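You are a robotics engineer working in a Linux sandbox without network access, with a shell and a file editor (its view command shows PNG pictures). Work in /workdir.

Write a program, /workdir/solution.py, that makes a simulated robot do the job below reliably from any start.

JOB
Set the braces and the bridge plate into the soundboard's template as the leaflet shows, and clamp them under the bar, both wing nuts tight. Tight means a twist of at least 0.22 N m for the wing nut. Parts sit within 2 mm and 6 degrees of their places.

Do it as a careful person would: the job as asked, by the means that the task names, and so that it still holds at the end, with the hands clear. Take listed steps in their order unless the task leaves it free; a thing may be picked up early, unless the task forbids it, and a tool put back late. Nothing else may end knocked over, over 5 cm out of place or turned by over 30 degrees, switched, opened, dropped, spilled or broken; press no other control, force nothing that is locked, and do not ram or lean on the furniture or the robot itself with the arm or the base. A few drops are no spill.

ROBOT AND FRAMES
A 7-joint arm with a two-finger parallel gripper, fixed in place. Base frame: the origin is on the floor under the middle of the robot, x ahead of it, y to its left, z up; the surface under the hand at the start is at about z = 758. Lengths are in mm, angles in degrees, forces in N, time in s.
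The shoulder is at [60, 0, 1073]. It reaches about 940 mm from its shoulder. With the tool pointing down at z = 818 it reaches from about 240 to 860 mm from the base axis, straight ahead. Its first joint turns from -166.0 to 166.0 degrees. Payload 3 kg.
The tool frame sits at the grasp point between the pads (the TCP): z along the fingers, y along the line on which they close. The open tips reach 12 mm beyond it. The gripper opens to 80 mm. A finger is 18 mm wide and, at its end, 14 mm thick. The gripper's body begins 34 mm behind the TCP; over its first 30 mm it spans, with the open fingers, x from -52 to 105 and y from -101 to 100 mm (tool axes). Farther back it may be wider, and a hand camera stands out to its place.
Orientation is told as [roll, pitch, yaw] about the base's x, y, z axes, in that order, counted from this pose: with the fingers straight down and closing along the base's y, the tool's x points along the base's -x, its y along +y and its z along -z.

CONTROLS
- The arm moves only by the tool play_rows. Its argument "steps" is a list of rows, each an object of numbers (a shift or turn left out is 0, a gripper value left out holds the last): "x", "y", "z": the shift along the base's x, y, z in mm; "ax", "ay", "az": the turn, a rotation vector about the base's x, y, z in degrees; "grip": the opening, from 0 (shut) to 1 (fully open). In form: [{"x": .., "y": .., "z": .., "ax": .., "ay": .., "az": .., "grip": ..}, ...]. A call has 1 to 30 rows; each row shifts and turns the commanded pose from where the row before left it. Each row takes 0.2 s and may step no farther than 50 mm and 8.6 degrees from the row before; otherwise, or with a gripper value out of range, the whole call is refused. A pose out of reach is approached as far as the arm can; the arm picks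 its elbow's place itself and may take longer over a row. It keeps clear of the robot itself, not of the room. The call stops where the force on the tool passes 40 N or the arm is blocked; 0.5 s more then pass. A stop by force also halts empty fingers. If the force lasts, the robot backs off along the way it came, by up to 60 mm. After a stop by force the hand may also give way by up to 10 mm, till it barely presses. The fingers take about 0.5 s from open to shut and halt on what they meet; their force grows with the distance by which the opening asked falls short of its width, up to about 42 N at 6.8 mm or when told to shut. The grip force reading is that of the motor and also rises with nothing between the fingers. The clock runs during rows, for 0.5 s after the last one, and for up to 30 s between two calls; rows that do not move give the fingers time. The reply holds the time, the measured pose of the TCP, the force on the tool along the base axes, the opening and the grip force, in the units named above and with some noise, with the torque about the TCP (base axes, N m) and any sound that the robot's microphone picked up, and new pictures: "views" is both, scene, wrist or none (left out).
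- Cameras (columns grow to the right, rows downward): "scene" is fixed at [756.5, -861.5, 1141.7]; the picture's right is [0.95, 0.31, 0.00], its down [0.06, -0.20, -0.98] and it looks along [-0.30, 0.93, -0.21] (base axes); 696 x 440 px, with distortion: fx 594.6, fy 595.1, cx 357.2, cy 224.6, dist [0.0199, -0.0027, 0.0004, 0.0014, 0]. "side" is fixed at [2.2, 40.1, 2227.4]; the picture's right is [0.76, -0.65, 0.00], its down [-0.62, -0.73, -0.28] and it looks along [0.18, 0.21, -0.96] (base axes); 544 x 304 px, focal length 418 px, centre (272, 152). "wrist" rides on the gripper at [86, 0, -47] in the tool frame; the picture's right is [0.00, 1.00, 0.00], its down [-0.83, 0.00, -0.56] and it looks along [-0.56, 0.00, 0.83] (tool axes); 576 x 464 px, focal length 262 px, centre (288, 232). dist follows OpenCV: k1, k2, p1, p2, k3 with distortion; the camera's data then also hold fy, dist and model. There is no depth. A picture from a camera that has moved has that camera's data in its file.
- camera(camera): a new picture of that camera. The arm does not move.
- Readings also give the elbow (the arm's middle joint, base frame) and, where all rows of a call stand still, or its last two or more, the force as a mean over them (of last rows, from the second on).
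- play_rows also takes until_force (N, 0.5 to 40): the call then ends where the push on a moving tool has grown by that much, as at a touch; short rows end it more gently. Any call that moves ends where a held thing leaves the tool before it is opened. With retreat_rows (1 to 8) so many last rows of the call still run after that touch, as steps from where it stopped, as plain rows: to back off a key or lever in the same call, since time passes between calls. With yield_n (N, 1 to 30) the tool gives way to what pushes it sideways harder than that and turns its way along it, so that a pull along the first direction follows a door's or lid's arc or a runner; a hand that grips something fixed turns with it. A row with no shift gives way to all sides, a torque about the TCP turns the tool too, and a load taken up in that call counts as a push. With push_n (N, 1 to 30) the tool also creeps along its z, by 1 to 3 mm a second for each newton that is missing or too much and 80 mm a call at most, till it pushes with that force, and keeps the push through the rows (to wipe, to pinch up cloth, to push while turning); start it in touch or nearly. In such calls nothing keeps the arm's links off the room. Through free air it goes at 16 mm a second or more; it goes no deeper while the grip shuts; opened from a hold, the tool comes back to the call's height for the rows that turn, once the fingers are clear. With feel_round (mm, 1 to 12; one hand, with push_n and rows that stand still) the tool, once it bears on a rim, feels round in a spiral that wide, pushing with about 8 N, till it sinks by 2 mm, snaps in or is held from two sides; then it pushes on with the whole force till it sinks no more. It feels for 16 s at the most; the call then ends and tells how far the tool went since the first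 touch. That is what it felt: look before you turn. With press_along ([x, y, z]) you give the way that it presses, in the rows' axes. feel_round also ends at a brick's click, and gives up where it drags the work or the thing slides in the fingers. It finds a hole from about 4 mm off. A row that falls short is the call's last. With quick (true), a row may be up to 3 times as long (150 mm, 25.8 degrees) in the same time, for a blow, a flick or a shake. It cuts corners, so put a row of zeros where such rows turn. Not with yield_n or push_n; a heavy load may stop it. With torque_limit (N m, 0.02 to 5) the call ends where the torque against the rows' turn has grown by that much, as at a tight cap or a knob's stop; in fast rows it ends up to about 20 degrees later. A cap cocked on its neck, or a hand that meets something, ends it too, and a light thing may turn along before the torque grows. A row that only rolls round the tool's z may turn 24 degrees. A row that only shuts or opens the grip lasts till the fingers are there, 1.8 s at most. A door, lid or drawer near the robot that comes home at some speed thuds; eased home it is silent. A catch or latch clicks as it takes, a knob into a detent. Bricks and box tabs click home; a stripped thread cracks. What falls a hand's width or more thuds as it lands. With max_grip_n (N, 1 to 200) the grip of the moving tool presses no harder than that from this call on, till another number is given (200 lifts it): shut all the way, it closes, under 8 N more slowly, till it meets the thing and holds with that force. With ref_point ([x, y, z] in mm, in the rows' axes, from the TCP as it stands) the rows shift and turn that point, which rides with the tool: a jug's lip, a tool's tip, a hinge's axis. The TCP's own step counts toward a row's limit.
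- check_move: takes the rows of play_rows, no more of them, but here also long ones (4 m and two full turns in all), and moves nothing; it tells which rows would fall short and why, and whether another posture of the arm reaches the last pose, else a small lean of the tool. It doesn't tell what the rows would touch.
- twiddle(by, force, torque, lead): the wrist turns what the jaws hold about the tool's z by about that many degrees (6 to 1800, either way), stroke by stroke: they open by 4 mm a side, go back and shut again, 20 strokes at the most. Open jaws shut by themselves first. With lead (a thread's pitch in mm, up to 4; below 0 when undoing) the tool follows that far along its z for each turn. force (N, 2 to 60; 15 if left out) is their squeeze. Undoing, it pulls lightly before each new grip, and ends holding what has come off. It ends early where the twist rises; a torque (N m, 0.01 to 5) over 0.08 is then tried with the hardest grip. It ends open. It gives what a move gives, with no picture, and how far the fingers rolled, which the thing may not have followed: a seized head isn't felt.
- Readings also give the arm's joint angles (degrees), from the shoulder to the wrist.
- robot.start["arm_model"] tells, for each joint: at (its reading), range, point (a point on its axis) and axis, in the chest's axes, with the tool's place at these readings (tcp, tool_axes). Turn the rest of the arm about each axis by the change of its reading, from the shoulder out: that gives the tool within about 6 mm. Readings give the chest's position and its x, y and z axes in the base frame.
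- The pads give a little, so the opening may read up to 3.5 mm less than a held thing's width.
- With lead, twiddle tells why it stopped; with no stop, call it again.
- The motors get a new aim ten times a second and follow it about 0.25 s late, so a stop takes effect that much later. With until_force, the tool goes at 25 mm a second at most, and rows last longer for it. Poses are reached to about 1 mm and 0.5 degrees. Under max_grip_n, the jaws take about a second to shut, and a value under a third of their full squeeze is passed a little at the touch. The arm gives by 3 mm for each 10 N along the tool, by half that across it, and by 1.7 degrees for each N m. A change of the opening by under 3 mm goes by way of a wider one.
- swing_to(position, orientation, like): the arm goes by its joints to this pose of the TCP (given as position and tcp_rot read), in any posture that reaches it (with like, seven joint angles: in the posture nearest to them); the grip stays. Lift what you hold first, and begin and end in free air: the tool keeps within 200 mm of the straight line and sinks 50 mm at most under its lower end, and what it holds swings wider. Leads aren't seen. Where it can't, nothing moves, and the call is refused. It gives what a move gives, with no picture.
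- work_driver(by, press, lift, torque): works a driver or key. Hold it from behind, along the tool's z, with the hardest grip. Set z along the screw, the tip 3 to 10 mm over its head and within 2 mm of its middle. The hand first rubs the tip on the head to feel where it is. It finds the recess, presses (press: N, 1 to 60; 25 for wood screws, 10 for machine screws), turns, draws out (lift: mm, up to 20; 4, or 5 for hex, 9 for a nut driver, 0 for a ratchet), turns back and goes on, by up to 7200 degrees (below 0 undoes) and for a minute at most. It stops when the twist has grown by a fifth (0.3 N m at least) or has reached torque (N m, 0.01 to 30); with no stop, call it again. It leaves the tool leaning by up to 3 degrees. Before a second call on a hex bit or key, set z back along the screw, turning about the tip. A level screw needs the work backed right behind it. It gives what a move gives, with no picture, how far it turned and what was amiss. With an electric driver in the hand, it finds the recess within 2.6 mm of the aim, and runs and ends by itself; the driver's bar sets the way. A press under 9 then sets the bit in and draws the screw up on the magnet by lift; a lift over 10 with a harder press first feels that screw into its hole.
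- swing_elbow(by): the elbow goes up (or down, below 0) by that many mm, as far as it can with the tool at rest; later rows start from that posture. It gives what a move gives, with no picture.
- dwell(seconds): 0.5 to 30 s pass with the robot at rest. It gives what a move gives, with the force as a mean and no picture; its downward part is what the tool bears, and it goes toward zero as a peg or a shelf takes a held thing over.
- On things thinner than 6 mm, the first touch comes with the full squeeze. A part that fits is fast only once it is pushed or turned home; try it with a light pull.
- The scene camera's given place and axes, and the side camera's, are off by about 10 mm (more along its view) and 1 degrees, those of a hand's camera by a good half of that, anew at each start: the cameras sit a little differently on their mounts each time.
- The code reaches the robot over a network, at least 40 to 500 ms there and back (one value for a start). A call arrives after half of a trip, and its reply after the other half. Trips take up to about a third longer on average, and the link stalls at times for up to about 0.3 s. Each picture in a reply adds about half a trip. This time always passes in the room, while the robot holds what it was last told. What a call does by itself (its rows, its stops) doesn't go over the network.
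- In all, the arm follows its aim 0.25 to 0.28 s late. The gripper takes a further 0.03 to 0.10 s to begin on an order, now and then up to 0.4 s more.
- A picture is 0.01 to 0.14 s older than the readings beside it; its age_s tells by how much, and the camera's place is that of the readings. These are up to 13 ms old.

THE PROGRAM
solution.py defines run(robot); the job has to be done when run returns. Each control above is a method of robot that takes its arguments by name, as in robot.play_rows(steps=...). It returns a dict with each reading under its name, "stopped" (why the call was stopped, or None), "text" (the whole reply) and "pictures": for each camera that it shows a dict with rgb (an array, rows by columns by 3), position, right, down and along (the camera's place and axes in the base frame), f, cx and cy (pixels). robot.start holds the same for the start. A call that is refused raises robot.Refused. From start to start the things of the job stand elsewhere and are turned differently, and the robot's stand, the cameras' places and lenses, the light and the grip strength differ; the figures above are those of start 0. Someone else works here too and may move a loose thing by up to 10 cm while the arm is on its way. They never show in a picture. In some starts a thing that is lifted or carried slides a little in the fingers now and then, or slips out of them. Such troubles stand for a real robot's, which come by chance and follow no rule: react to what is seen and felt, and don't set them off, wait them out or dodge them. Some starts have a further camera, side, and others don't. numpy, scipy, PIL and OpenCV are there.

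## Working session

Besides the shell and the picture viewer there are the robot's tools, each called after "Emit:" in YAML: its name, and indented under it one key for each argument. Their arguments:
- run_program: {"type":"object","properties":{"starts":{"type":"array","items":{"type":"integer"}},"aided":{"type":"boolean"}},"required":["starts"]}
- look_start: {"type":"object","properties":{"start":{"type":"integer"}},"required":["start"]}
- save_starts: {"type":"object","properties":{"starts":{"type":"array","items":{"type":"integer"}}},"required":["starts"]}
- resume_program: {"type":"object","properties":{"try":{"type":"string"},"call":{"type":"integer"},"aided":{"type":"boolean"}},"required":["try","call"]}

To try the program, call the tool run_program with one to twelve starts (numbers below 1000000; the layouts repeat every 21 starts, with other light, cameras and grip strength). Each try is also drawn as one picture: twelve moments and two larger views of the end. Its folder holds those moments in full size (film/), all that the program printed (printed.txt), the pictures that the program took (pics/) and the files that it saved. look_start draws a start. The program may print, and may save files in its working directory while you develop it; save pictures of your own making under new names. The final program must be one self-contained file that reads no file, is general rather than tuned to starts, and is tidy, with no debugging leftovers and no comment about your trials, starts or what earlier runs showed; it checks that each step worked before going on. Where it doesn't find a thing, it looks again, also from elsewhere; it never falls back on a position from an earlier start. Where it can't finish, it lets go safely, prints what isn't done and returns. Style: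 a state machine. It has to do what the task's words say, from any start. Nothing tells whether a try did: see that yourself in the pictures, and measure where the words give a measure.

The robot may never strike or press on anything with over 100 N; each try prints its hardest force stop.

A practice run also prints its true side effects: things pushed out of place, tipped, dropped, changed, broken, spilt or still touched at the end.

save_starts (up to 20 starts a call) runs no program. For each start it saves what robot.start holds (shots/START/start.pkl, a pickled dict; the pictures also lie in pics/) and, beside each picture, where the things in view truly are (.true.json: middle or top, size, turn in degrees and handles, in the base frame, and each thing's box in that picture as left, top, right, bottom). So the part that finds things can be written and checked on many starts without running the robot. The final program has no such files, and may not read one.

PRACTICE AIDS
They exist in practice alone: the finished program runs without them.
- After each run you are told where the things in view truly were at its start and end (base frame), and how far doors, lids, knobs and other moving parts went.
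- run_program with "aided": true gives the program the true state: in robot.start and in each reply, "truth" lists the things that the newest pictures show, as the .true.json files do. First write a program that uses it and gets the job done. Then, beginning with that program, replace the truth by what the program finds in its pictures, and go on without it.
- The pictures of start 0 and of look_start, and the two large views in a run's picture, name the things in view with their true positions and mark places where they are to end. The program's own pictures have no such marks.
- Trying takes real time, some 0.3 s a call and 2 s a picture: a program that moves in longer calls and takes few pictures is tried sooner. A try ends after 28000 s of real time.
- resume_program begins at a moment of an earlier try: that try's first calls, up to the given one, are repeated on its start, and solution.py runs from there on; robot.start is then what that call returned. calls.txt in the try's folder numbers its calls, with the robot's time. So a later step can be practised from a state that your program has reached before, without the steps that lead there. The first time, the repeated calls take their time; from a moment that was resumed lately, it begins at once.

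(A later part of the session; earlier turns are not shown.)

```bash
cd /workdir; cat dev/src/10_model.py dev/src/20_view.py
```

```text
"""Dry fit of a soundboard: set the bridge plate and the braces, then clamp them under the bar.

Lengths are in mm and angles in degrees. Poses are 4 x 4 matrices. Once the hand camera is
calibrated they are given in the board frame: its origin lies on the bench under the middle of
the work board, x points to the neck end, y to the side of the red dot, and z up.
"""
from collections import namedtuple
from dataclasses import dataclass
from functools import cache, cached_property
from itertools import product

import cv2
import numpy as np
from numpy.linalg import inv, norm
from scipy.ndimage import gaussian_filter1d, map_coordinates
from scipy.optimize import least_squares
from scipy.spatial.transform import Rotation


class Trouble(Exception):
    """A step did not work."""


# ---------------------------------------------------------------------------- geometry

def pose(x=0.0, y=0.0, z=0.0, yaw=0.0, pitch=0.0, roll=0.0):
    matrix = np.eye(4)
    matrix[:3, :3] = Rotation.from_euler('xyz', [roll, pitch, yaw], degrees=True).as_matrix()
    matrix[:3, 3] = x, y, z
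    return matrix


def motion(step):
    """The pose of a shift and a rotation vector, given as six numbers."""
    matrix = np.eye(4)
    matrix[:3, :3] = Rotation.from_rotvec(step[3:], degrees=True).as_matrix()
    matrix[:3, 3] = step[:3]
    return matrix


def step_between(start, end):
    """The shift and the rotation vector from one pose to another, in their common frame."""
    turn = Rotation.from_matrix(end[:3, :3] @ start[:3, :3].T).as_rotvec(degrees=True)
    return np.r_[end[:3, 3] - start[:3, 3], turn]


def stepped(start, step):
    """The inverse of step_between."""
    end = motion(step)
    end[:3, :3] = end[:3, :3] @ start[:3, :3]
    end[:3, 3] += start[:3, 3]
    return end


def raised(start, height):
    return pose(z=height) @ start


def apply(matrix, points):
    return np.asarray(points, float) @ matrix[:3, :3].T + matrix[:3, 3]


def bearing(vector):
    return float(np.degrees(np.arctan2(vector[1], vector[0])))


def wrap(angle):
    return (angle + 180) % 360 - 180


def rectangle(length, width):
    return np.array([[-1, -1], [1, -1], [1, 1], [-1, 1]]) * [length / 2, width / 2]


def circle(radius, corners):
    angles = np.arange(corners) * 2 * np.pi / corners
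    return radius * np.c_[np.cos(angles), np.sin(angles)]


def at_height(points, z):
    return np.c_[points, np.broadcast_to(z, len(points))]


def lattice(xs, ys, zs, spacing):
    """Points that fill a box."""
    axes = [np.linspace(low, high, int(np.ceil((high - low) / spacing)) + 1)
            for low, high in (xs, ys, zs)]
    return np.stack(np.meshgrid(*axes), -1).reshape(-1, 3)


class Prism:
    """A convex polygon drawn out along a vector."""

    def __init__(self, polygon, extent):
        polygon = np.asarray(polygon, float)
        n = len(polygon)
        self.corners = np.r_[polygon, polygon + extent]
        faces = [range(n), range(n, 2 * n)]
        faces += [(i, (i + 1) % n, n + (i + 1) % n, n + i) for i in range(n)]
        self.faces = [self.corners[list(face)] for face in faces]
        normals = []
        for face in self.faces:
            normal = np.cross(face[1] - face[0], face[2] - face[1])
            outward = np.sign(normal @ (face.mean(0) - self.corners.mean(0)))
            normals.append(normal * outward / norm(normal))
        self.normals = np.array(normals)
        # Each edge: its two corners and its two faces.
        self.edges = [edge for i in range(n) for edge in (
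            (i, (i + 1) % n, 0, 2 + i), (n + i, n + (i + 1) % n, 1, 2 + i),
            (i, n + i, 2 + i, 2 + (i - 1) % n))]


def slab(outline, bottom, top):
    return Prism(at_height(outline, bottom), (0, 0, top - bottom))


def upright(profile, width):
    """A prism whose profile stands in the x-z plane."""
    return Prism([(x, -width / 2, z) for x, z in profile], (0, width, 0))


# ---------------------------------------------------------------------------- the kit

@dataclass(frozen=True, eq=False)
class Kind:
    """A kind of part. Its frame: x along its length, the origin in the middle of its underside."""
    name: str
    length: float
    width: float
    height: float
    solids: tuple
    colour: str = 'spruce'
    mark: str = None

    def top(self, x):
        """Its height at x along its length."""
        if self.colour != 'spruce':
            return self.height
        half = self.length / 2
        return float(np.interp(abs(x), [half - taper(self.length), half], [self.height, BRACE_END]))


def taper(length):
    return min(38.0, 0.3 * length)


def brace(name, length, width, height, mark=None):
    end, flat = length / 2, length / 2 - taper(length)
    profile = [(-end, 0), (end, 0), (end, BRACE_END), (flat, height), (-flat, height),
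               (-end, BRACE_END)]
    solids = [upright(profile, width)]
    if mark:
        solids.append(slab(rectangle(16, width) + (MARK_X, 0), height - 6, height))
    return Kind(name, length, width, height, tuple(solids), mark=mark)


def plate_outline(margin=0.0):
    long, short = 60 + margin * 2.41, 36 + margin * 0.41
    return np.array([(-long, -12 - margin), (long, -12 - margin),
                     (short, 12 + margin), (-short, 12 + margin)])


def wing(side):
    return upright([(side * x, z) for x, z in
                    [(7, 1), (11, 3), (19.5, 13), (19, 19.5), (14.5, 20), (7, 10)]], 3)


BRACE_END = 7.0
MARK_X, NOTCH_X = 66.0, 30.0
HUB_HEIGHT = 10.0
RED = brace('red-marked cross brace', 230, 8, 16, 'red')
BLUE = brace('blue-marked cross brace', 230, 8, 16, 'blue')
SHOULDER = brace('wide shoulder brace', 160, 12, 16)
LONG_BAR = brace('long tone bar', 150, 8, 16)
SHORT_BAR = brace('short tone bar', 118, 8, 16)
GRAFT = brace('flat neck graft', 96, 18, 9)
FINGER = brace('finger brace', 40, 7, 13)
PLATE = Kind('bridge plate', 120, 24, 5, (slab(plate_outline(), 0, 5),), 'red')
CLAMP = Kind('clamp bar', 434, 28, 18, (slab(rectangle(434, 28), 0, 18),), 'brown')
NUT = Kind('wing nut', 39, 16, 20, (slab(circle(8, 12), 0, HUB_HEIGHT), wing(1), wing(-1)), 'steel')
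REST = Kind('bridge plate rest', 100, 36, 14,
            (slab(rectangle(100, 36), 0, 4),
             *(slab(rectangle(5, 28) + (x, 0), 4, 14) for x in (-26, 26))), 'brown')

LEAFLET_SLOPE = 0.51
BOARD_TOP, SLOT_FLOOR, TEMPLATE_TOP, BLOCK_TOP, STUD_TOP = 18.0, 20.5, 24.0, 36.2, 68.0
SLOT_PLAY = 0.5
STUD_X = (-202.0, 202.0)
FIXTURE = [slab(rectangle(450, 284), 0, BOARD_TOP),
           *(slab(rectangle(24, 28) + (x, 0), BOARD_TOP, BLOCK_TOP) for x in STUD_X),
           *(slab(circle(4, 8) + (x, 0), BLOCK_TOP, STUD_TOP) for x in STUD_X)]
TEMPLATE = slab(rectangle(376, 266), BOARD_TOP, TEMPLATE_TOP)
THREAD_PITCH = 1.25
DOTS = {'red': np.array([60, 59.5, TEMPLATE_TOP]), 'blue': np.array([60, -59.5, TEMPLATE_TOP])}
CROSSING = np.array([18.05, 0.0])

# The leaflet's order. Within its last step for braces the low graft goes first, since a finger
# does not fit between the two.
SLOTS = [
    (PLATE, pose(-48, 0, SLOT_FLOOR, -90)),
    (RED, pose(-3.16, -21.21, SLOT_FLOOR, 45)),
    (BLUE, pose(-3.16, 21.21, SLOT_FLOOR, -45)),
    (LONG_BAR, pose(-98, 6, SLOT_FLOOR, -75)),
    (SHORT_BAR, pose(-130, -14, SLOT_FLOOR, -72)),
    (FINGER, pose(-30.7, 92.7, SLOT_FLOOR, 45)),
    (FINGER, pose(-2.44, 64.43, SLOT_FLOOR, 45)),
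    (FINGER, pose(-30.7, -92.7, SLOT_FLOOR, -45)),
    (FINGER, pose(-2.44, -64.43, SLOT_FLOOR, -45)),
    (GRAFT, pose(153.1, 0, SLOT_FLOOR, 90)),
    (SHOULDER, pose(126.1, 0, SLOT_FLOOR, 90)),
]
CLAMP_SEAT = pose(z=BLOCK_TOP)


@dataclass(eq=False)
class Thing:
    """A part as it was last seen."""
    kind: Kind
    pose: np.ndarray

    @property
    def corners(self):
        return [apply(self.pose, solid.corners) for solid in self.kind.solids]

    @property
    def underside(self):
        x, y = self.kind.length / 2, self.kind.width / 2
        return apply(self.pose, lattice((-x, x), (-y, y), (0, 0), 4))


# ---------------------------------------------------------------------------- the hand

DOWN = np.diag([-1.0, 1.0, -1.0, 1.0])
NOMINAL_MOUNT = np.array([[0, -0.8267, -0.5626, 85.7], [1, 0, 0, 0],
                          [0, -0.5626, 0.8267, -47.3], [0, 0, 0, 1]])
FULL_GAP = 80.0
TIP = 12.2
PAD_HALF_WIDTH = 9.0
# Sections of a finger: z, its inner and its outer face from the pad, and half of its width.
FINGER_LEVELS = [(TIP, 0, 14, 9), (-7, 0, 15, 9), (-26, 4, 28, 11), (-45, 0, 28, 12)]


def hand_pose(x, y, z, heading, pitch=0.0, roll=0.0):
    """The tool pointing down, its camera looking toward the heading."""
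    return pose(x, y, z, heading, pitch, roll) @ DOWN


def heading_and_lean(tool):
    """Splits a tool pose into a turn about the vertical and a lean (a rotation vector)."""
    axis = np.cross([0, 0, -1.0], tool[:3, 2])
    lean = axis / max(norm(axis), 1e-9) * np.degrees(np.arccos(np.clip(-tool[2, 2], -1, 1)))
    level = Rotation.from_rotvec(-lean, degrees=True).apply(-tool[:3, 0])
    return bearing(level), lean


def finger_blocks(gap):
    """Convex pieces that enclose the two fingers, as corner points in the tool frame."""
    return [np.array([(sx * half, side * (gap / 2 + y), z) for z, inner, outer, half in pair
                      for y in (inner, outer) for sx in (-1, 1)])
            for side in (-1, 1) for pair in zip(FINGER_LEVELS, FINGER_LEVELS[1:])]


# ---------------------------------------------------------------------------- pictures

class View:
    """A picture of the hand camera, with the camera's pose."""

    def __init__(self, shot, gap, board, mount):
        self.rgb = np.ascontiguousarray(shot['rgb'])
        self.focal = np.array([shot['f'], shot.get('fy', shot['f'])], float)
        self.centre = np.array([shot['cx'], shot['cy']], float) - 0.5
        self.lens = np.c_[np.r_[np.diag(self.focal), [[0, 0]]], np.r_[self.centre, 1]]
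        if np.any(shot.get('dist', 0)):
            self.rgb = cv2.undistort(self.rgb, self.lens, np.array(shot['dist'], float))
        reported = np.eye(4)
        axes = np.c_[shot['right'], shot['down'], shot['along']]
        reported[:3, :3] = Rotation.from_matrix(axes).as_matrix()
        reported[:3, 3] = shot['position']
        self.tool_in_base = reported @ inv(NOMINAL_MOUNT)
        self.gap = gap
        self.locate(board, mount)

    def locate(self, board, mount):
        self.tool = inv(board) @ self.tool_in_base
        self.camera = self.tool @ mount
        self.eye = self.camera[:3, 3]
        for name in ('open_area', 'fixture', 'tint', 'bare'):
            self.__dict__.pop(name, None)

    def project(self, points):
        local = (np.asarray(points, float) - self.eye) @ self.camera[:3, :3]
        return local[..., :2] / np.maximum(local[..., 2:], 1e-3) * self.focal + self.centre

    def ground(self, pixel, z):
        """The point at height z that a pixel shows."""
        ray = self.camera[:3, :3] @ np.r_[(pixel - self.centre) / self.focal, 1]
        return self.eye + ray * (z - self.eye[2]) / min(ray[2], -1e-3)

    def silhouette(self, point_sets, grow=0):
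        """The mask of the convex hulls of some sets of points."""
        mask = np.zeros(self.rgb.shape[:2], np.uint8)
        for points in point_sets:
            depth = (points - self.eye) @ self.camera[:3, 2]
            if depth.max() < 10:
                continue
            near, far = points[depth < 10], points[depth >= 10]
            cuts = [a + (b - a) * (10 - da) / (db - da) for a, da in zip(near, depth[depth < 10])
                    for b, db in zip(far, depth[depth >= 10])]
            pixels = self.project(np.array([*far, *cuts]))
            hull = cv2.convexHull(np.round(pixels * 8).astype(np.int32))
            cv2.fillConvexPoly(mask, hull, 1, shift=3)
        return grown(mask, grow)

    @cached_property
    def open_area(self):
        """The pixels that the hand itself does not cover."""
        blocks = finger_blocks(self.gap) + [lattice((-32, 32), (-100, 100), (-60, -34), 200)]
        area = ~self.silhouette([apply(self.tool, block) for block in blocks], 3)
        area[:3] = area[-3:] = area[:, :3] = area[:, -3:] = False
        return area

    @cached_property
    def lab(self):
        return cv2.cvtColor(self.rgb.astype(np.float32) / 255, cv2.COLOR_RGB2Lab)

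    @cached_property
    def log_rgb(self):
        return np.log(cv2.GaussianBlur(self.rgb.astype(np.float32), (0, 0), 0.6) + 12)

    @cached_property
    def fixture(self):
        """The pixels of the work board and its studs."""
        return self.silhouette([solid.corners for solid in FIXTURE], 2)

    @cached_property
    def tint(self):
        """How much redder, and how much bluer, each pixel is than the green bench."""
        chroma = self.log_rgb[..., [0, 2]] - self.log_rgb[..., [1]]
        bench = self.silhouette([lattice((-540, 540), (-220, 260), (0, 0), 2000)])
        samples = chroma[bench & self.open_area & ~self.fixture]
        if len(samples) < 500:
            return np.ones_like(chroma)
        tone = np.median(samples[samples[:, 0] <= np.median(samples[:, 0])], axis=0)
        return chroma - np.median(samples[norm(samples - tone, axis=1) < 0.08], axis=0)

    @cached_property
    def bare(self):
        """The pixels that show the bare bench."""
        green = (np.abs(self.tint[..., 0]) < 0.075) & (np.abs(self.tint[..., 1]) < 0.1)
        light = self.log_rgb[..., 1]
        usual = (cv2.blur(light * green, (15, 15)) /
                 np.maximum(cv2.blur(green.astype(np.float32), (15, 15)), 1e-3))
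        return green & (np.abs(light - usual) < 0.2)

    def shows(self, points, area=None):
        return sample(self.open_area if area is None else area, self.project(points))


def grown(mask, radius):
    """A mask dilated by a radius in pixels, or eroded if the radius is negative."""
    kernel = cv2.getStructuringElement(cv2.MORPH_ELLIPSE, (2 * abs(radius) + 1,) * 2)
    return (cv2.dilate if radius >= 0 else cv2.erode)(mask.astype(np.uint8), kernel).astype(bool)


def sample(image, pixels):
    """The image's values at the nearest pixels; zero outside of it."""
    columns, rows = np.moveaxis(np.round(np.clip(pixels, -1, 1e4)).astype(int), -1, 0)
    inside = (columns >= 0) & (columns < image.shape[1]) & (rows >= 0) & (rows < image.shape[0])
    values = image[rows * inside, columns * inside]
    values[~inside] = 0
    return values


def find_edges(view, pixels, normals, reach, brighter=False):
    """Looks for an edge along each normal. Returns its pixel and its strength (0: none)."""
    offsets = np.arange(-reach - 2, reach + 2.01, 0.25)
    along = normals[:, ::-1] * [1, -1]
    line = pixels[:, None] + normals[:, None] * offsets[:, None]
    spots = np.stack([line + side * along[:, None] for side in (-0.7, 0.7)])
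    spots = np.moveaxis(spots[..., ::-1], -1, 0)
    slopes = []
    for channel, weight in enumerate((1,) if brighter else (1, 2, 2)):
        profile = map_coordinates(view.lab[..., channel], spots, order=1, mode='nearest').mean(0)
        slopes.append(4 * weight * gaussian_filter1d(profile, 2.5, axis=1, order=1))
    slope = slopes[0] if brighter else norm(slopes, axis=0)
    middle = slope[:, 8:-8]
    peaks = (middle >= slope[:, 7:-9]) & (middle > slope[:, 9:-7]) & (middle > 0)
    merit = peaks * np.sqrt(np.abs(middle)) * np.exp(-0.5 * (offsets[8:-8] / reach) ** 2)
    best, rows = merit.argmax(1) + 8, np.arange(len(pixels))
    before, at, after = (slope[rows, best + k] for k in (-1, 0, 1))
    fine = np.clip(0.5 * (before - after) / np.minimum(before - 2 * at + after, -1e-6), -1, 1)
    found = pixels + normals * (offsets[best] + 0.25 * fine)[:, None]
    return found, np.where(merit.max(1) > 0, at, 0)


def image_normals(view, points, tangents, inward):
    """Unit normals of projected edges, on the side where the inward vectors point."""
    pixels = view.project(points)
    along = view.project(points + 0.1 * tangents) - pixels
    normals = along[:, ::-1] * [-1, 1] / np.maximum(norm(along, axis=1, keepdims=True), 1e-9)
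    side = np.sum(normals * (view.project(points + 0.1 * inward) - pixels), axis=1)
    return pixels, normals * np.where(side < 0, -1, 1)[:, None]


# ---------------------------------------------------------------------------- the template

def coloured_spots(view, colour):
    """Pixels of small spots that are redder or bluer than what lies round them."""
    red, green, blue = np.moveaxis(view.log_rgb, -1, 0)
    tint = red - green if colour == 'red' else blue - red
    kernel = cv2.getStructuringElement(cv2.MORPH_RECT, (31, 31))
    excess = cv2.morphologyEx(tint, cv2.MORPH_TOPHAT, kernel)
    strong = (excess > 0.3) & (tint > (0.5 if colour == 'red' else 0.05)) & view.open_area
    strong &= view.lab[..., 0] > 18
    count, _, stats, centres = cv2.connectedComponentsWithStats(strong.astype(np.uint8))
    return [centres[i] for i in range(1, count)
            if 8 <= stats[i, 4] <= 700 and max(stats[i, 2:4]) <= 2.5 * min(stats[i, 2:4])]


def slot_rims():
    """Points along the slots' outlines, with tangents and normals that point into the slots."""
    points, tangents = [], []
    for kind, seat in SLOTS:
        outline = (plate_outline(SLOT_PLAY) if kind is PLATE else
                   rectangle(kind.length + 2 * SLOT_PLAY, kind.width + 2 * SLOT_PLAY))
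        outline = apply(seat, at_height(outline, 0))
        for a, b in zip(outline, np.roll(outline, -1, 0)):
            length = norm(b - a)
            margin = 2.5 if length < 20 else 6
            for s in np.linspace(margin, length - margin, max(2, int(length / 6))):
                points.append(a + (b - a) * s / length)
                tangents.append((b - a) / length)
    points, tangents = np.array(points), np.array(tangents)
    keep = norm(points[:, :2] - CROSSING, axis=1) > 13
    return points[keep], tangents[keep], np.cross([0, 0, 1], tangents[keep])


def match_template(view, reach):
    """Finds the borders of the slots' pale floors. Returns points, normals, pixels and a share."""
    points, tangents, inward = slot_rims()
    wall_seen = np.sum((view.eye - points) * inward, axis=1) > 0
    points[:, 2] = np.where(wall_seen, SLOT_FLOOR, TEMPLATE_TOP)
    seen = view.shows(points)
    pixels, normals = image_normals(view, points[seen], tangents[seen], inward[seen])
    found, strength = find_edges(view, pixels, normals, reach, brighter=True)
    good = strength > 4
    return points[seen][good], normals[good], found[good], good.sum() / max(seen.sum(), 100)


def spot_board(view):
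    """The board's pose from a pair of dots whose surroundings match the template, or None."""
    best, best_share = None, 0.45
    for red, blue in product(coloured_spots(view, 'red'), coloured_spots(view, 'blue')):
        drop = 100 * norm(DOTS['red'] - DOTS['blue']) / max(
            norm(view.ground(red, view.eye[2] - 100) - view.ground(blue, view.eye[2] - 100)), 1e-3)
        if not 680 < view.eye[2] - drop < 850:
            continue
        a, b = (view.ground(pixel, view.eye[2] - drop) for pixel in (red, blue))
        board = pose(*a, bearing(a - b) - 90) @ pose(*-DOTS['red'])
        view.locate(board, NOMINAL_MOUNT)
        share = match_template(view, 2.5)[3]
        view.locate(np.eye(4), NOMINAL_MOUNT)
        if share > best_share:
            best, best_share = board, share
    return best


def calibrate(views, board):
    """Finds the board's pose and the camera's true mount from several views of the template."""
    def unpack(x):
        return board @ pose(*x[:4]), NOMINAL_MOUNT @ motion(x[4:])

    def misfit(x, matches):
        new_board, mount = unpack(x)
        errors = [x[4:] / [300, 300, 300, 30, 30, 30]]
        for view, points, normals, pixels in matches:
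            view.locate(new_board, mount)
            errors.append(np.sum((view.project(points) - pixels) * normals, axis=1))
        return np.concatenate(errors)

    matches = []
    for view, (colour, dot) in product(views, DOTS.items()):
        expected = view.project(dot)
        spot = min(coloured_spots(view, colour), key=lambda p: norm(p - expected), default=None)
        if spot is not None and norm(spot - expected) < 70:
            matches.append((view, np.array([dot, dot]), np.eye(2), np.array([spot, spot])))
    if len(matches) < 6:
        raise Trouble('the dots on the template are not seen')
    x = least_squares(misfit, np.zeros(10), args=(matches,), loss='soft_l1').x
    for reach in (3, 2, 1.5):
        for view in views:
            view.locate(*unpack(x))
        matches = [(view, *match_template(view, reach)[:3]) for view in views]
        x = least_squares(misfit, x, args=(matches,), loss='cauchy', f_scale=0.3).x
    errors = np.abs(misfit(x, matches))
    if np.sum(errors < 0.6) < 100 * len(views):
        raise Trouble('the template does not match the pictures')
    return unpack(x)
```

```bash
cd /workdir; cat dev/src/30_fit.py
```

```text
# ---------------------------------------------------------------------------- fitting parts

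def outline(thing, view):
    """Points on a thing's silhouette and on the rim of its upper faces, in its own frame.

    Each comes with its tangent, an inward vector and whether it lies on that rim.
    """
    eye = apply(inv(thing.pose), view.eye)
    samples = []
    for solid in thing.kind.solids:
        facing = np.array([(eye - face[0]) @ n > 0 for face, n in zip(solid.faces, solid.normals)])
        upper = facing & (solid.normals @ thing.pose[2, :3] > 0.7)
        for first, second, left, right in solid.edges:
            rim = upper[left] != upper[right]
            if rim or facing[left] != facing[right]:
                a, b = solid.corners[[first, second]]
                count = int(max(np.sqrt(norm(b - a)), norm(b - a) / 12))
                face = left if (upper if rim else facing)[left] else right
                inward = solid.faces[face].mean(0) - (a + b) / 2
                samples += [(a + (b - a) * (k + 1) / (count + 1), (b - a) / norm(b - a), inward, rim)
                            for k in range(count)]
    return [np.array(column) for column in zip(*samples)]


Match = namedtuple('Match', 'points tangents rim normals pixels strength')


def match_outline(thing, view, reach):
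    """Looks for a thing's outline in a view."""
    points, tangents, inward, rim = outline(thing, view)
    turn = thing.pose[:3, :3].T
    pixels, normals = image_normals(view, apply(thing.pose, points), tangents @ turn, inward @ turn)
    seen = sample(view.open_area, pixels)
    if len(thing.kind.solids) > 1:
        seen &= rim | ~sample(view.silhouette(thing.corners), pixels - 2 * normals)
    return Match(points[seen], tangents[seen], rim[seen], normals[seen],
                 *find_edges(view, pixels[seen], normals[seen], reach))


def fit(thing, views, slack, reaches=(3, 2, 1.5)):
    """Moves a thing onto its edges in some views, and tells how well they bear it out (0 to 1).

    The slack is the likely error of its shift and turn, along its own axes.
    """
    def misfit(x):
        place = thing.pose @ motion(x * slack)
        return np.concatenate([
            np.sum((view.project(apply(place, match.points)) - match.pixels) * match.normals, axis=1)
            for view, match in zip(views, matches)])

    x = np.zeros(6)
    for reach in reaches:
        moved = Thing(thing.kind, thing.pose @ motion(x * slack))
        matches = [match_outline(moved, view, reach) for view in views]
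        points, tangents, rim, _, _, strength = map(np.concatenate, zip(*matches))
        weight = (strength > 4) * np.where(rim, 1, 0.5)
        if np.count_nonzero(weight) < 6:
            return thing, 0.0
        x = least_squares(lambda x: np.r_[misfit(x) * weight, 0.3 * x], x,
                          loss='cauchy', f_scale=0.5, max_nfev=12).x
    borne = (weight > 0) & (np.abs(misfit(x)) < 0.9)
    end = np.abs(points[:, 0]) > thing.kind.length / 2 - 1
    if thing.kind is PLATE:
        end |= np.abs(tangents[:, 1]) > 0.5
    sides = [end & (points[:, 0] > 0), end & (points[:, 0] < 0),
             ~end & (points[:, 1] > 0), ~end & (points[:, 1] <= 0)]
    shares = [max((borne[group].sum() + 0.5) / (group.sum() + 1)
                  for group in (side, side & rim, side & ~rim) if group.sum() >= side.sum() / 3)
              for side in sides]
    return Thing(thing.kind, thing.pose @ motion(x * slack)), float(np.prod(shares) ** 0.5)


def fit_held(thing, view):
    """Fits a part between the pads. It counts as having slid only if that suits the view far better."""
    still = fit(thing, [view], (0.2, 0.5, 0.2, 0.3, 0.2, 0.3), (3, 1.5))
    slid = fit(thing, [view], (0 if thing.kind is CLAMP else 3, 0.5, 3, 0.5, 4, 0.5), (12, 6, 3, 1.5))
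    return slid if slid[1] > 2 * still[1] else (thing, still[1])


def near_views(views, point):
    """The views that show a point best."""
    showing = [view for view in views if view.shows(point[None], view.open_area & ~view.fixture)[0]]
    return sorted(showing, key=lambda view: norm((view.eye - point) * (1.5, 1.5, 1)))[:3]


def tint_at(views, points):
    """The median tint of some points."""
    values = [sample(view.tint, view.project(points))[view.shows(points)] for view in views]
    values = np.concatenate([np.zeros((0, 2)), *values])
    return np.median(values, axis=0) if len(values) else np.full(2, np.nan)


def core(thing):
    """Points well inside a thing, solid by solid."""
    return [np.concatenate([corners.mean(0) + share * (corners - corners.mean(0))
                            for share in (0.3, 0.6)]) for corners in thing.corners]


def filling(thing, views):
    """The share of a thing's emptiest solid that is seen to cover the bench."""
    shares = []
    for points in core(thing):
        seen = sum(view.shows(points).sum() for view in views)
        covered = sum(view.shows(points, view.open_area & ~view.bare).sum() for view in views)
        shares.append(covered / max(seen, 1))
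    return min(shares)


def has_colour(thing, views):
    """Whether a thing shows the colour of its kind, and its mark at the right end."""
    red, blue = tint_at(views, core(thing)[0])
    ranges = {'spruce': (0.05, 0.42, -0.32, 0.15), 'brown': (0.3, 0.62, -0.3, 0.05),
              'red': (0.62, 1.5, -0.3, 0.2)}[thing.kind.colour]
    if not (ranges[0] < red < ranges[1] and ranges[2] < blue < ranges[3]):
        return False
    if thing.kind.mark:
        red, blue = tint_at(views, core(thing)[1])
        return red > 0.55 if thing.kind.mark == 'red' else blue > 0.25
    return True


# ---------------------------------------------------------------------------- the bench

MAP_ORIGIN, MAP_SHAPE = np.array([-720.0, -340.0]), (760, 1440)
ON_FLAT = (4, 4, 0, 0, 0, 4)


def on_map(view, image, z):
    """Lays an image onto the map, whose cells are 1 mm wide, at a height."""
    homography = view.lens @ (inv(view.camera) @ pose(*MAP_ORIGIN, z))[:3, [0, 1, 3]]
    blend = cv2.INTER_NEAREST if image.dtype == np.uint8 else cv2.INTER_LINEAR
    return cv2.warpPerspective(image, homography, MAP_SHAPE[::-1], flags=cv2.WARP_INVERSE_MAP | blend)


def carve(views, z):
    """Maps of where the views show room, and where matter, at a height."""
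    free, filled = np.zeros((2, *MAP_SHAPE), bool)
    for view in views:
        labels = np.where(view.bare, 1, 2 * ~view.fixture) * view.open_area
        cells = on_map(view, labels.astype(np.uint8), z)
        free |= cells == 1
        filled |= cells == 2
    return free, filled & ~free


def footprint(point_sets, grow=0):
    """The map of the convex hulls of some sets of points."""
    mask = np.zeros(MAP_SHAPE, np.uint8)
    for points in point_sets:
        hull = cv2.convexHull(np.round((points[:, :2] - MAP_ORIGIN) * 8).astype(np.int32))
        cv2.fillConvexPoly(mask, hull, 1, shift=3)
    return grown(mask, grow)


def find_leaflet(free):
    """The leaflet stands behind the board, where a straight edge of its width hides the bench."""
    border = np.array([(x, 0) for x in np.linspace(-200, 200, 21)] +
                      [(x, y) for x in (-210, 210) for y in (8, 16, 24, 32)], float)
    inward = np.where(border[:, 1:] == 0, (0, 1), -np.sign(border) * (1, 0))
    room = cv2.GaussianBlur(free.astype(np.float32), (0, 0), 2)
    places = lattice((-200, 200), (140, 330), (0, 0), 2)[:, None, :2] - MAP_ORIGIN
    best = []
    for yaw in range(-25, 26):
        turn = pose(yaw=yaw)[:2, :2].T
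        inner, outer = (sample(room, places + (border + side * inward) @ turn) for side in (3, -3))
        score = np.mean(outer - inner, axis=1)
        best.append((score.max(), yaw, *(places[score.argmax(), 0] + MAP_ORIGIN)))
    score, yaw, x, y = max(best)
    if score < 0.3:
        raise Trouble('the leaflet is not seen')
    return pose(x, y, 0, yaw)


def blob_directions(blob):
    """The directions of a blob's long straight borders."""
    contour = max(cv2.findContours(blob, cv2.RETR_EXTERNAL, cv2.CHAIN_APPROX_NONE)[0], key=len)
    box = cv2.boxPoints(cv2.minAreaRect(contour))
    corners = cv2.approxPolyDP(contour, 2.5, True)[:, 0]
    sides = sorted(np.roll(corners, -1, 0) - corners, key=norm, reverse=True)
    directions = [bearing(max(box[1] - box[0], box[2] - box[1], key=norm))]
    for side in sides:
        if norm(side) > 25 and all(abs(wrap(2 * (bearing(side) - d))) > 8 for d in directions):
            directions.append(bearing(side))
    return directions[:4]


def guesses(kind, blob, free, origin):
    """Poses in which a kind of part would fill a blob of the map."""
    merit = blob.astype(np.float32) - 2 * free
    centre = np.array(blob.shape[::-1]) / 2
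    length, width = (REST.length, PLATE.width) if kind is PLATE else (kind.length, kind.width)
    places = []
    for yaw in blob_directions(blob):
        turn = cv2.getRotationMatrix2D(tuple(centre), yaw, 1)
        level = cv2.warpAffine(merit, turn, blob.shape[::-1])
        means = cv2.blur(cv2.GaussianBlur(level, (0, 0), 2.5), (length | 1, width | 1),
                         borderType=cv2.BORDER_CONSTANT)
        _, best, _, peak = cv2.minMaxLoc(means)
        if best > 0.0:
            x, y = origin + cv2.invertAffineTransform(turn) @ (*peak, 1)
            flips = (0, 180) if kind.mark or kind is PLATE else (0,)
            heights = (REST.height, 0) if kind is PLATE else (0,)
            places += [pose(x, y, z, yaw + flip) for flip in flips for z in heights]
    return places


def find_nuts(views, region, floor):
    """A wing nut's flanks mirror the bench, so it is found by the grey ring round its hole."""
    ring = np.zeros((13, 13), np.uint8)
    ring[tuple(np.round(circle(6, 6) + 6).astype(int).T)] = 1
    total, weight = np.zeros((2, *MAP_SHAPE), np.float32)
    rows, columns = np.ogrid[:MAP_SHAPE[0], :MAP_SHAPE[1]]
    for view in views:
        x, y = view.eye[:2] - MAP_ORIGIN
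        steep = (view.eye[2] ** 2 / (view.eye[2] ** 2 + (columns - x) ** 2 + (rows - y) ** 2)) ** 2
        light = cv2.blur(on_map(view, view.log_rgb[..., 0], floor + HUB_HEIGHT), (2, 2))
        seen = on_map(view, grown(view.open_area, -8).astype(np.uint8), floor + HUB_HEIGHT) * steep
        total += seen * np.clip(cv2.erode(light, ring) - light, 0, 0.6)
        weight += seen
    merit = cv2.GaussianBlur(total / (weight + 0.2), (0, 0), 1) * grown(region, -7)
    peaks = np.argwhere((merit > 0.06) & (merit == cv2.dilate(merit, np.ones((15, 15)))))
    found = []
    for row, column in sorted(peaks, key=lambda peak: -merit[tuple(peak)])[:25]:
        centre = pose(*(MAP_ORIGIN + (column, row)), floor + HUB_HEIGHT)
        near = near_views(views, centre[:3, 3])
        hub, round_about = (tint_at(near, apply(centre, at_height(circle(radius, 12), z)))
                            for radius, z in ((6, 0), (17, -HUB_HEIGHT)))
        if 0.04 < hub[0] < 0.25 and 0.02 < hub[1] < 0.3 and np.abs(round_about).max() < 0.06:
            nuts = [Thing(NUT, centre @ pose(z=-HUB_HEIGHT, yaw=yaw)) for yaw in range(0, 180, 6)]
            shown = np.array([wing_contrast(nut, near) for nut in nuts])
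            nut = fit(nuts[shown.argmax()], near, (2, 2, 0, 0, 0, 4), (2, 1.5))[0]
            found.append((nut, min(1.0, 4 * np.sqrt(merit[row, column] * (shown.max() - np.median(shown))))))
    return found


def wing_contrast(nut, views):
    """How much the upper edges of both wings stand out from what lies beside them."""
    edge = np.array([(11, 0, 15), (13, 0, 18), (15, 0, 20), (16.5, 0, 20), (18, 0, 19.5)])
    contrasts = []
    for side in (-1, 1):
        points = [apply(nut.pose, edge * (side, 1, 1) + (0, y, 0)) for y in (0, -4, 4)]
        values = [[sample(view.log_rgb[..., 0], view.project(line)) for line in points] for view in views]
        on, left, right = np.moveaxis(values, 1, 0)
        contrasts.append(np.mean(np.clip(np.abs(on - (left + right) / 2), 0, 0.5)))
    return np.sqrt(np.prod(contrasts))


def find_things(views, wanted, region):
    """Finds parts of the wanted kinds (a list, with repeats) within a region of the map."""
    free, filled = carve(views, 3)
    filled = cv2.morphologyEx((filled & region).astype(np.uint8), cv2.MORPH_OPEN, np.ones((2, 2)))
    count, labels, stats, _ = cv2.connectedComponentsWithStats(grown(filled, 1).astype(np.uint8))
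    found = find_nuts(views, region, 0) if NUT in wanted else []
    for i in range(1, count):
        left, top, width, height, area = stats[i]
        size = int(np.hypot(width, height)) + 24
        corner = np.array([left + (width - size) // 2, top + (height - size) // 2])
        shift = np.c_[np.eye(2), -corner]
        blob, room = (cv2.warpAffine(mask.astype(np.uint8), shift, (size, size))
                      for mask in (labels == i, free))
        for kind in dict.fromkeys(wanted):
            if kind is NUT or area < 0.15 * kind.length * kind.width or size < 0.8 * kind.length:
                continue
            things = [Thing(kind, place) for place in guesses(kind, blob, room, MAP_ORIGIN + corner)]
            for thing in things:
                near = near_views(views, thing.pose[:3, 3])
                if near and filling(thing, near) > 0.5 and has_colour(thing, near):
                    found.append(fit(thing, near, ON_FLAT))
    ranked = []
    for thing, support in found:
        cells = footprint(thing.corners, 3)
        blob_area = stats[np.setdiff1d(labels[cells], 0), 4].sum()
        ranked.append((support * np.clip(1.5 * cells.sum() / (blob_area + 1), 0.5, 1), thing))
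    things, taken = [], np.zeros(MAP_SHAPE, bool)
    for score, thing in sorted(ranked, key=lambda pair: -pair[0]):
        cells = footprint(thing.corners)
        needed = wanted.count(thing.kind) > sum(other.kind is thing.kind for other in things)
        thing.support = score
        if score > 0.3 and needed and taken[cells].mean() < 0.2:
            things.append(thing)
            taken |= cells
    find_things.all = ranked
    return things
```

```bash
cd /workdir; cat dev/src/40_plan.py dev/src/50_arm.py
```

```text
# ---------------------------------------------------------------------------- planning

WORK_AREA = (620.0, 350.0)
CLUTTER_HEIGHT = 30.0
MAX_STRETCH = 708.0
MAX_WRIST_TURN = 140.0
RELEASE_SLACK = 2.5
BODY_POINTS = np.concatenate([
    lattice((-32, 32), (-101, 101), (-34, -34), 4), lattice((-52, 105), (-26, 26), (-34, -34), 4),
    lattice((-32, 32), (-101, 101), (-100, -50), 32), lattice((-52, 105), (-26, 26), (-90, -50), 26),
    *(at_height(circle(58, 12), z) for z in (-110, -180, -260))])


@cache
def finger_points(gap):
    """Points on the tips and the outer faces of the fingers."""
    points = []
    for z, inner, outer, half in FINGER_LEVELS[:3]:
        points.append(lattice((-half, half), (gap / 2 + inner, gap / 2 + outer), (z, z), 2.5))
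    points.append(lattice((-10, 10), (gap / 2 + 2, gap / 2 + 22), (-16, -16), 4))
    points = np.concatenate(points)
    return np.r_[points, points * (1, -1, 1)]


def within_reach(tool, shoulder):
    return (stretch(tool, shoulder) < MAX_STRETCH and norm((tool[:3, 3] - shoulder)[:2]) > 230
            and abs(wrist_turn(tool, shoulder)) < MAX_WRIST_TURN)


def strain(tool, shoulder):
    """A cost for poses near the limits of the arm."""
    return (max(stretch(tool, shoulder) - 660, 0) / 6 +
            max(abs(wrist_turn(tool, shoulder)) - 110, 0) / 10)


class Bench:
    """What is known to stand where."""

    def __init__(self, views):
        free = carve(views, 0)[0]
        wall, front = np.argmax(free.sum(0) > 60), np.argmax(free.sum(1) > 200)
        right, back = (WORK_AREA - MAP_ORIGIN).astype(int)
        leaflet = find_leaflet(free)
        self.surface = np.zeros(MAP_SHAPE, bool)
        self.surface[front + 3:, wall + 3:] = True
        stand = apply(leaflet, lattice((-212, 212), (0, 200), (0, 0), 500))
        self.surface &= ~footprint([FIXTURE[0].corners, stand], 2)
        self.region = self.surface.copy()
        self.region[back:] = self.region[:, right:] = False
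        self.fixed = np.zeros(MAP_SHAPE, np.float32)
        self.fixed[:, :wall] = 2000
        for depth in range(0, 140, 3):
            step = apply(leaflet, lattice((-214, 214), (depth, 200), (0, 0), 500))
            self.fixed[footprint([step])] = (depth + 3) / LEAFLET_SLOPE
        for solid in (FIXTURE[0], TEMPLATE, *FIXTURE[1:]):
            self.fixed[footprint([solid.corners])] = solid.corners[:, 2].max()
        self.loose, self.seated, self.rests = [], [], []
        self.clutter = np.zeros(MAP_SHAPE, bool)

    def update(self, views, wanted):
        """Replaces the loose things by those that the views show."""
        self.loose = find_things(views, wanted, self.region)
        for thing in self.loose:
            if thing.kind is PLATE and thing.pose[2, 3] > REST.height / 2:
                self.rests = [Thing(REST, raised(thing.pose, -REST.height))]
        known = footprint([c for thing in self.loose + self.rests for c in thing.corners], 9)
        self.clutter = grown(grown(carve(views, 3)[1] & self.surface & ~known, -2), 3)

    def floor(self, thing):
        """The map of where a thing may be slid to."""
        return self.surface | footprint(thing.corners, 4)

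    def room(self, without=None):
        heights = np.maximum(self.fixed, CLUTTER_HEIGHT * self.clutter.astype(np.float32))
        for thing in self.loose + self.seated + self.rests:
            for corners in thing.corners if thing is not without else ():
                cells = footprint([corners])
                heights[cells] = np.maximum(heights[cells], corners[:, 2].max())
        return Room(heights)


class Room:
    """A height map for keeping the hand clear."""

    def __init__(self, heights):
        self.heights, self.padded = heights, {}

    def headroom(self, points, margin):
        """How high the lowest of some points is above what lies within a margin of it."""
        if margin not in self.padded:
            kernel = cv2.getStructuringElement(cv2.MORPH_ELLIPSE, (2 * margin + 1,) * 2)
            self.padded[margin] = cv2.dilate(self.heights, kernel)
        return np.min(points[:, 2] - sample(self.padded[margin], points[:, :2] - MAP_ORIGIN))

    def admits(self, tool, fingers, margin):
        return (self.headroom(apply(tool, fingers), margin) > 0.3 and
                self.headroom(apply(tool, BODY_POINTS), margin + 2) > 2)


def wrist_turn(tool, shoulder):
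    """How far the wrist is turned from the middle of its range."""
    return wrap(heading_and_lean(tool)[0] - bearing(tool[:3, 3] - shoulder) - 45)


def stretch(tool, shoulder):
    """The least distance from the shoulder to the wrist at which the arm holds this pose."""
    offset = tool[:3, 3] - 207 * tool[:3, 2] - shoulder
    along = offset @ tool[:3, 2]
    return float(np.hypot(along, np.sqrt(max(offset @ offset - along ** 2, 0)) - 88))


def drawn_in(tool, shoulder, room=None):
    """A pose for looking, moved toward the robot until it is within reach and clear."""
    for _ in range(30):
        if stretch(tool, shoulder) < MAX_STRETCH - 3 and (
                room is None or room.admits(tool, finger_points(FULL_GAP), 10)):
            break
        back = (shoulder - tool[:3, 3])[:2]
        tool = pose(*back / norm(back) * 10, 3) @ tool
    return tool


def line(start, goal, pace=45.0):
    """A straight path with at most that many mm from pose to pose."""
    step = step_between(start, goal)
    count = int(max(norm(step[:3]) / pace, norm(step[3:]) / 8)) + 1
    return [stepped(start, step * k / count) for k in range(1, count + 1)]


def screw(start, axis, angle, sink, pace):
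    """A clockwise turn about a vertical axis, with at most that many degrees from pose to pose."""
    count = int(np.ceil(abs(angle) / pace))
    return [pose(*axis, -sink * k / count, -angle * k / count) @ pose(*-axis) @ start
            for k in range(1, count + 1)]


def arc(start, goal, shoulder, inward=0.0, pace=45.0):
    """A path that swings round the shoulder and keeps the wrist within its range."""
    def polar(tool):
        offset = tool[:3, 3] - shoulder
        return np.r_[norm(offset[:2]), bearing(offset), offset[2], wrist_turn(tool, shoulder),
                     heading_and_lean(tool)[1]]

    def cartesian(share):
        radius, azimuth, z, turn, *lean = first + share * change
        radius -= inward * np.sin(np.pi * share)
        place = shoulder + apply(pose(z=z, yaw=azimuth), (radius, 0, 0))
        return stepped(hand_pose(*place, azimuth + turn + 45), np.r_[0, 0, 0, lean])

    first, change = polar(start), polar(goal) - polar(start)
    change[1] = wrap(change[1])
    sweep = np.radians(change[1]) * max(first[0], first[0] + change[0])
    length = norm([abs(change[0]) + np.pi * inward, sweep, change[2]])
    turn = np.hypot(change[1] + change[3], norm(change[4:]))
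    count = int(max(length, 6 * turn) / pace) + 1
    return [cartesian(k / count) for k in range(1, count + 1)]


def plan_route(start, goal, room, shoulder, points):
    """The lowest clear way up, across and down for some points of the tool frame."""
    low, high = sorted((start[2, 3], goal[2, 3]))
    options = product((0, 12, 25, 40, 60, 90, 130, 180, 240), (0, 60, 130, 200))
    for lift, inward in sorted(options, key=lambda option: option[0] + option[1] / 2):
        ends = [raised(end, max(min(high, 80) + lift - end[2, 3], 0)) for end in (start, goal)]
        fine = arc(*ends, shoulder, inward, 12)
        margin = [min(10, 1 + min(k, len(fine) - 1 - k)) for k in range(len(fine))]
        if all(norm((tool[:3, 3] - shoulder)[:2]) > 220 and room.headroom(apply(tool, points), m) > 7
               for tool, m in zip(fine, margin)):
            return (line(start, ends[0]) + [ends[0]] + arc(*ends, shoulder, inward) + [ends[1]] +
                    line(ends[1], goal))
    raise Trouble('no clear way is found')


@dataclass
class Grasp:
    """The tool's pose in the part's frame, the opening to come with, and where the part goes."""
    hold: np.ndarray
    gap: float
    seat: np.ndarray
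    cost: float


@cache
def holds(kind):
    """Ways to grip a part by its flanks, the best first, with their costs."""
    offsets, tips, skews = (0,), (2,), (0,)
    if kind is NUT:
        skews = (0, -14, 14, -28, 28)
    elif kind is PLATE:
        offsets = (0, -8, 8)
    else:
        limit = 45 if kind is CLAMP else kind.length / 2 - 12
        offsets, tips = np.arange(-(limit // 5), limit // 5 + 1) * 5, (5.5, 10.5)
    ways = []
    for x, tip, skew, way, pitch in product(offsets, tips, skews, (1, -1), range(-32, 33, 8)):
        slant = abs(np.sin(np.radians(pitch)))
        depth = min(kind.top(x - 5), kind.top(x + 5)) - tip - 0.5 * PAD_HALF_WIDTH * slant
        if depth < 2.8 or kind.mark and abs(x - NOTCH_X) < 12:
            continue
        landmarks = [-way * kind.length / 2] + [MARK_X] * bool(kind.mark)
        unseen = kind is not CLAMP and not any(0 < way * (x - mark) < 85 for mark in landmarks)
        cost = (abs(x) * (0.3 if kind is CLAMP else 0.06) + abs(pitch) / 4 + abs(skew) / 7 +
                max(8 - depth, 0) + 6 * unseen)
        tips_pose = hand_pose(x, 0, tip + PAD_HALF_WIDTH * slant, 90 - 90 * way + skew, pitch)
        ways.append((tips_pose @ pose(z=-TIP), cost))
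    return sorted(ways, key=lambda pair: pair[1])


def plan_grasp(thing, seats, room, shoulder, limit=np.inf):
    """The best grasp under a cost that suits both where a part lies and one of its seats."""
    kind, best = thing.kind, None
    margins = {5: 0, 3: 2, 2: 6, 1: 14}
    closed = finger_points(kind.width + 2 * RELEASE_SLACK)
    opened = {margin: finger_points(kind.width + 2 * margin + 2) for margin in margins}
    for hold, cost in holds(kind):
        if cost >= limit:
            break
        tool = thing.pose @ hold
        if not (room.admits(tool, opened[1], 1) and within_reach(tool, shoulder)):
            continue
        margin = next(m for m in margins if room.admits(tool, opened[m], m))
        for seat in seats:
            there = raised(seat @ hold, 2 if kind is PLATE else 0)
            spare = next((m for m in margins if room.admits(there, closed, m)), None)
            if spare and within_reach(there, shoulder):
                total = (cost + margins[margin] + margins[spare] / 2 +
                         strain(tool, shoulder) + strain(there, shoulder))
                if total < limit:
                    best, limit = Grasp(hold, kind.width + 2 * margin + 2, seat, total), total
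    return best


@dataclass
class Slide:
    """The tool's pose on top of a part, in the part's frame, its opening, and the part's shift."""
    hold: np.ndarray
    gap: float
    shift: np.ndarray


@cache
def presses(kind):
    """Ways to press on a part with the fingertips, the best first.

    Each comes with the share of a slide that may go across the part without tipping it.
    """
    if kind is NUT:
        return [(hand_pose(0, 0, kind.height, heading, pitch) @ pose(z=-TIP), 1.0)
                for pitch in (0, -8, 8) for heading in (90, -90)]
    flat = max(kind.length / 2 - taper(kind.length) - 10, 0)
    ways = []
    for x, y, heading, pitch, roll in product(
            {0, -flat, flat}, (0, -4, 4, -8, 8), range(0, 360, 30), range(-30, 31, 10), range(-16, 17, 8)):
        leaning = bool(pitch or roll)
        if not (leaning and y):
            lowest = pose(8 * np.sign(pitch), 12 * np.sign(roll), -TIP)
            across = 1.2 * kind.width / kind.height if leaning else 1.0
            cost = abs(x) / 20 + abs(y) / 2 + np.hypot(pitch, 1.5 * roll) / 2
            ways.append((cost, hand_pose(x, y, kind.height, heading, pitch, roll) @ lowest, across))
    return [way[1:] for way in sorted(ways, key=lambda way: way[0])]


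def plan_slide(thing, room, floor, shoulder, merit):
    """A short slide over the floor (a map) to a place that has some merit, or None."""
    gap = 22 if thing.kind is NUT else 0
    fingers = finger_points(gap)

    def admitted(tool):
        return within_reach(tool, shoulder) and room.admits(tool, fingers, 3)

    ways = [way for way in presses(thing.kind) if admitted(thing.pose @ way[0])]
    open_directions = list(circle(1, 18))
    for distance in range(10, 131, 10):
        found = []
        for direction in list(open_directions):
            shift = pose(*direction * distance)
            moved = Thing(thing.kind, shift @ thing.pose)
            points = moved.underside
            if (room.headroom(points, min(distance // 10, 3)) < -1 or
                    not sample(floor, points[:, :2] - MAP_ORIGIN).all()):
                open_directions = [other for other in open_directions if other is not direction]
                continue
            across = abs(direction @ thing.pose[:2, 1])
            hold = next((hold for hold, share in ways if across <= share and
                         all(admitted(pose(*direction * d) @ thing.pose @ hold)
                             for d in range(distance, 0, -10))), None)
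            value = hold is not None and merit(moved)
            if value:
                found.append((value, Slide(hold, gap, shift)))
        if found:
            return max(found, key=lambda pair: pair[0])[1]
    return None


# ---------------------------------------------------------------------------- the arm

class Arm:
    """Moves the tool to poses in the board frame and takes pictures."""

    def __init__(self, robot):
        self.robot = robot
        self.reading = robot.start
        self.board, self.mount = np.eye(4), NOMINAL_MOUNT
        self.bias = np.zeros(6)
        self.first_view = self.view_of(robot.start)
        self.aim = self.tool
        model = robot.start['arm_model']
        self.shoulder_in_base = np.add(robot.start['chest position'], model['point'][0])

    def read_pose(self):
        return hand_pose(*self.reading['position'], *self.reading['tcp_rot'][::-1])

    @property
    def tool(self):
        """The measured pose of the tool, in agreement with the camera's poses."""
        return inv(self.board) @ stepped(self.read_pose(), self.bias)

    @property
    def shoulder(self):
        return apply(inv(self.board), self.shoulder_in_base)

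    @property
    def gap(self):
        return self.reading['finger_gap']

    @property
    def force(self):
        """The force on the tool in the board's axes."""
        return self.board[:3, :3].T @ self.reading.get('mean force', self.reading['contact_force'])

    def adopt(self, board, mount):
        self.aim = inv(board) @ self.board @ self.aim
        self.board, self.mount = board, mount

    def view_of(self, reply):
        view = View(reply['pictures']['wrist'], self.gap, self.board, self.mount)
        self.bias = step_between(self.read_pose(), view.tool_in_base)
        return view

    def look(self):
        """Lets the arm come to rest and takes a picture."""
        self.play([self.aim], views='wrist')
        return self.view_of(self.reading)

    def rows(self, path, gaps=None):
        rows = []
        for i, (start, end) in enumerate(zip([self.aim, *path], path)):
            step = step_between(self.board @ start, self.board @ end)
            rows.append(dict(zip(('x', 'y', 'z', 'ax', 'ay', 'az'), map(float, step))))
            if gaps is not None and i < len(gaps) and gaps[i] is not None:
                rows[-1]['grip'] = float(np.clip(gaps[i] / FULL_GAP, 0, 1))
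        return rows

    def play(self, path, gaps=None, **options):
        """Goes through poses, one in each row. Returns why it stopped early, or None."""
        rows = self.rows(path, gaps)
        for first in range(0, len(rows), 30):
            self.reading = self.robot.play_rows(steps=rows[first:first + 30], **options)
            stopped = self.reading['stopped']
            if stopped:
                self.aim = self.tool
                if 'left the tool' in stopped:
                    raise Trouble('the part has left the hand')
                return stopped
        self.aim = self.tool if 'push_n' in options else path[-1]
        return None

    def follow(self, path, gaps=None, **options):
        stopped = self.play(path, gaps, **options)
        if stopped:
            raise Trouble(f'the arm was stopped ({stopped})')

    def set_gap(self, gap):
        self.follow([self.aim], [gap])

    def rise(self, height):
        self.follow(line(self.aim, raised(self.aim, height), 15))

    def correct(self, goal, tolerance):
        """Makes up for the error with which the free arm has come to rest at a goal."""
        error = step_between(self.tool, goal)
        if norm(error[:3]) > tolerance or norm(error[3:]) > tolerance / 2:
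            self.aim = self.tool
            self.play([*line(self.aim, goal, 3), goal], until_force=5)

    def lower(self, z, force, pace=1.5):
        """Goes straight down to a height. Tells whether it touched something on the way."""
        goal = raised(self.aim, z - self.tool[2, 3])
        return self.play(line(self.aim, goal, pace), until_force=force) is not None

    def twist(self):
        """The torque against a clockwise turn, as a mean of some readings."""
        torques = []
        for _ in range(3):
            self.follow([self.aim])
            torques.append(self.reading['torque'][2])
        return np.mean(torques)
```

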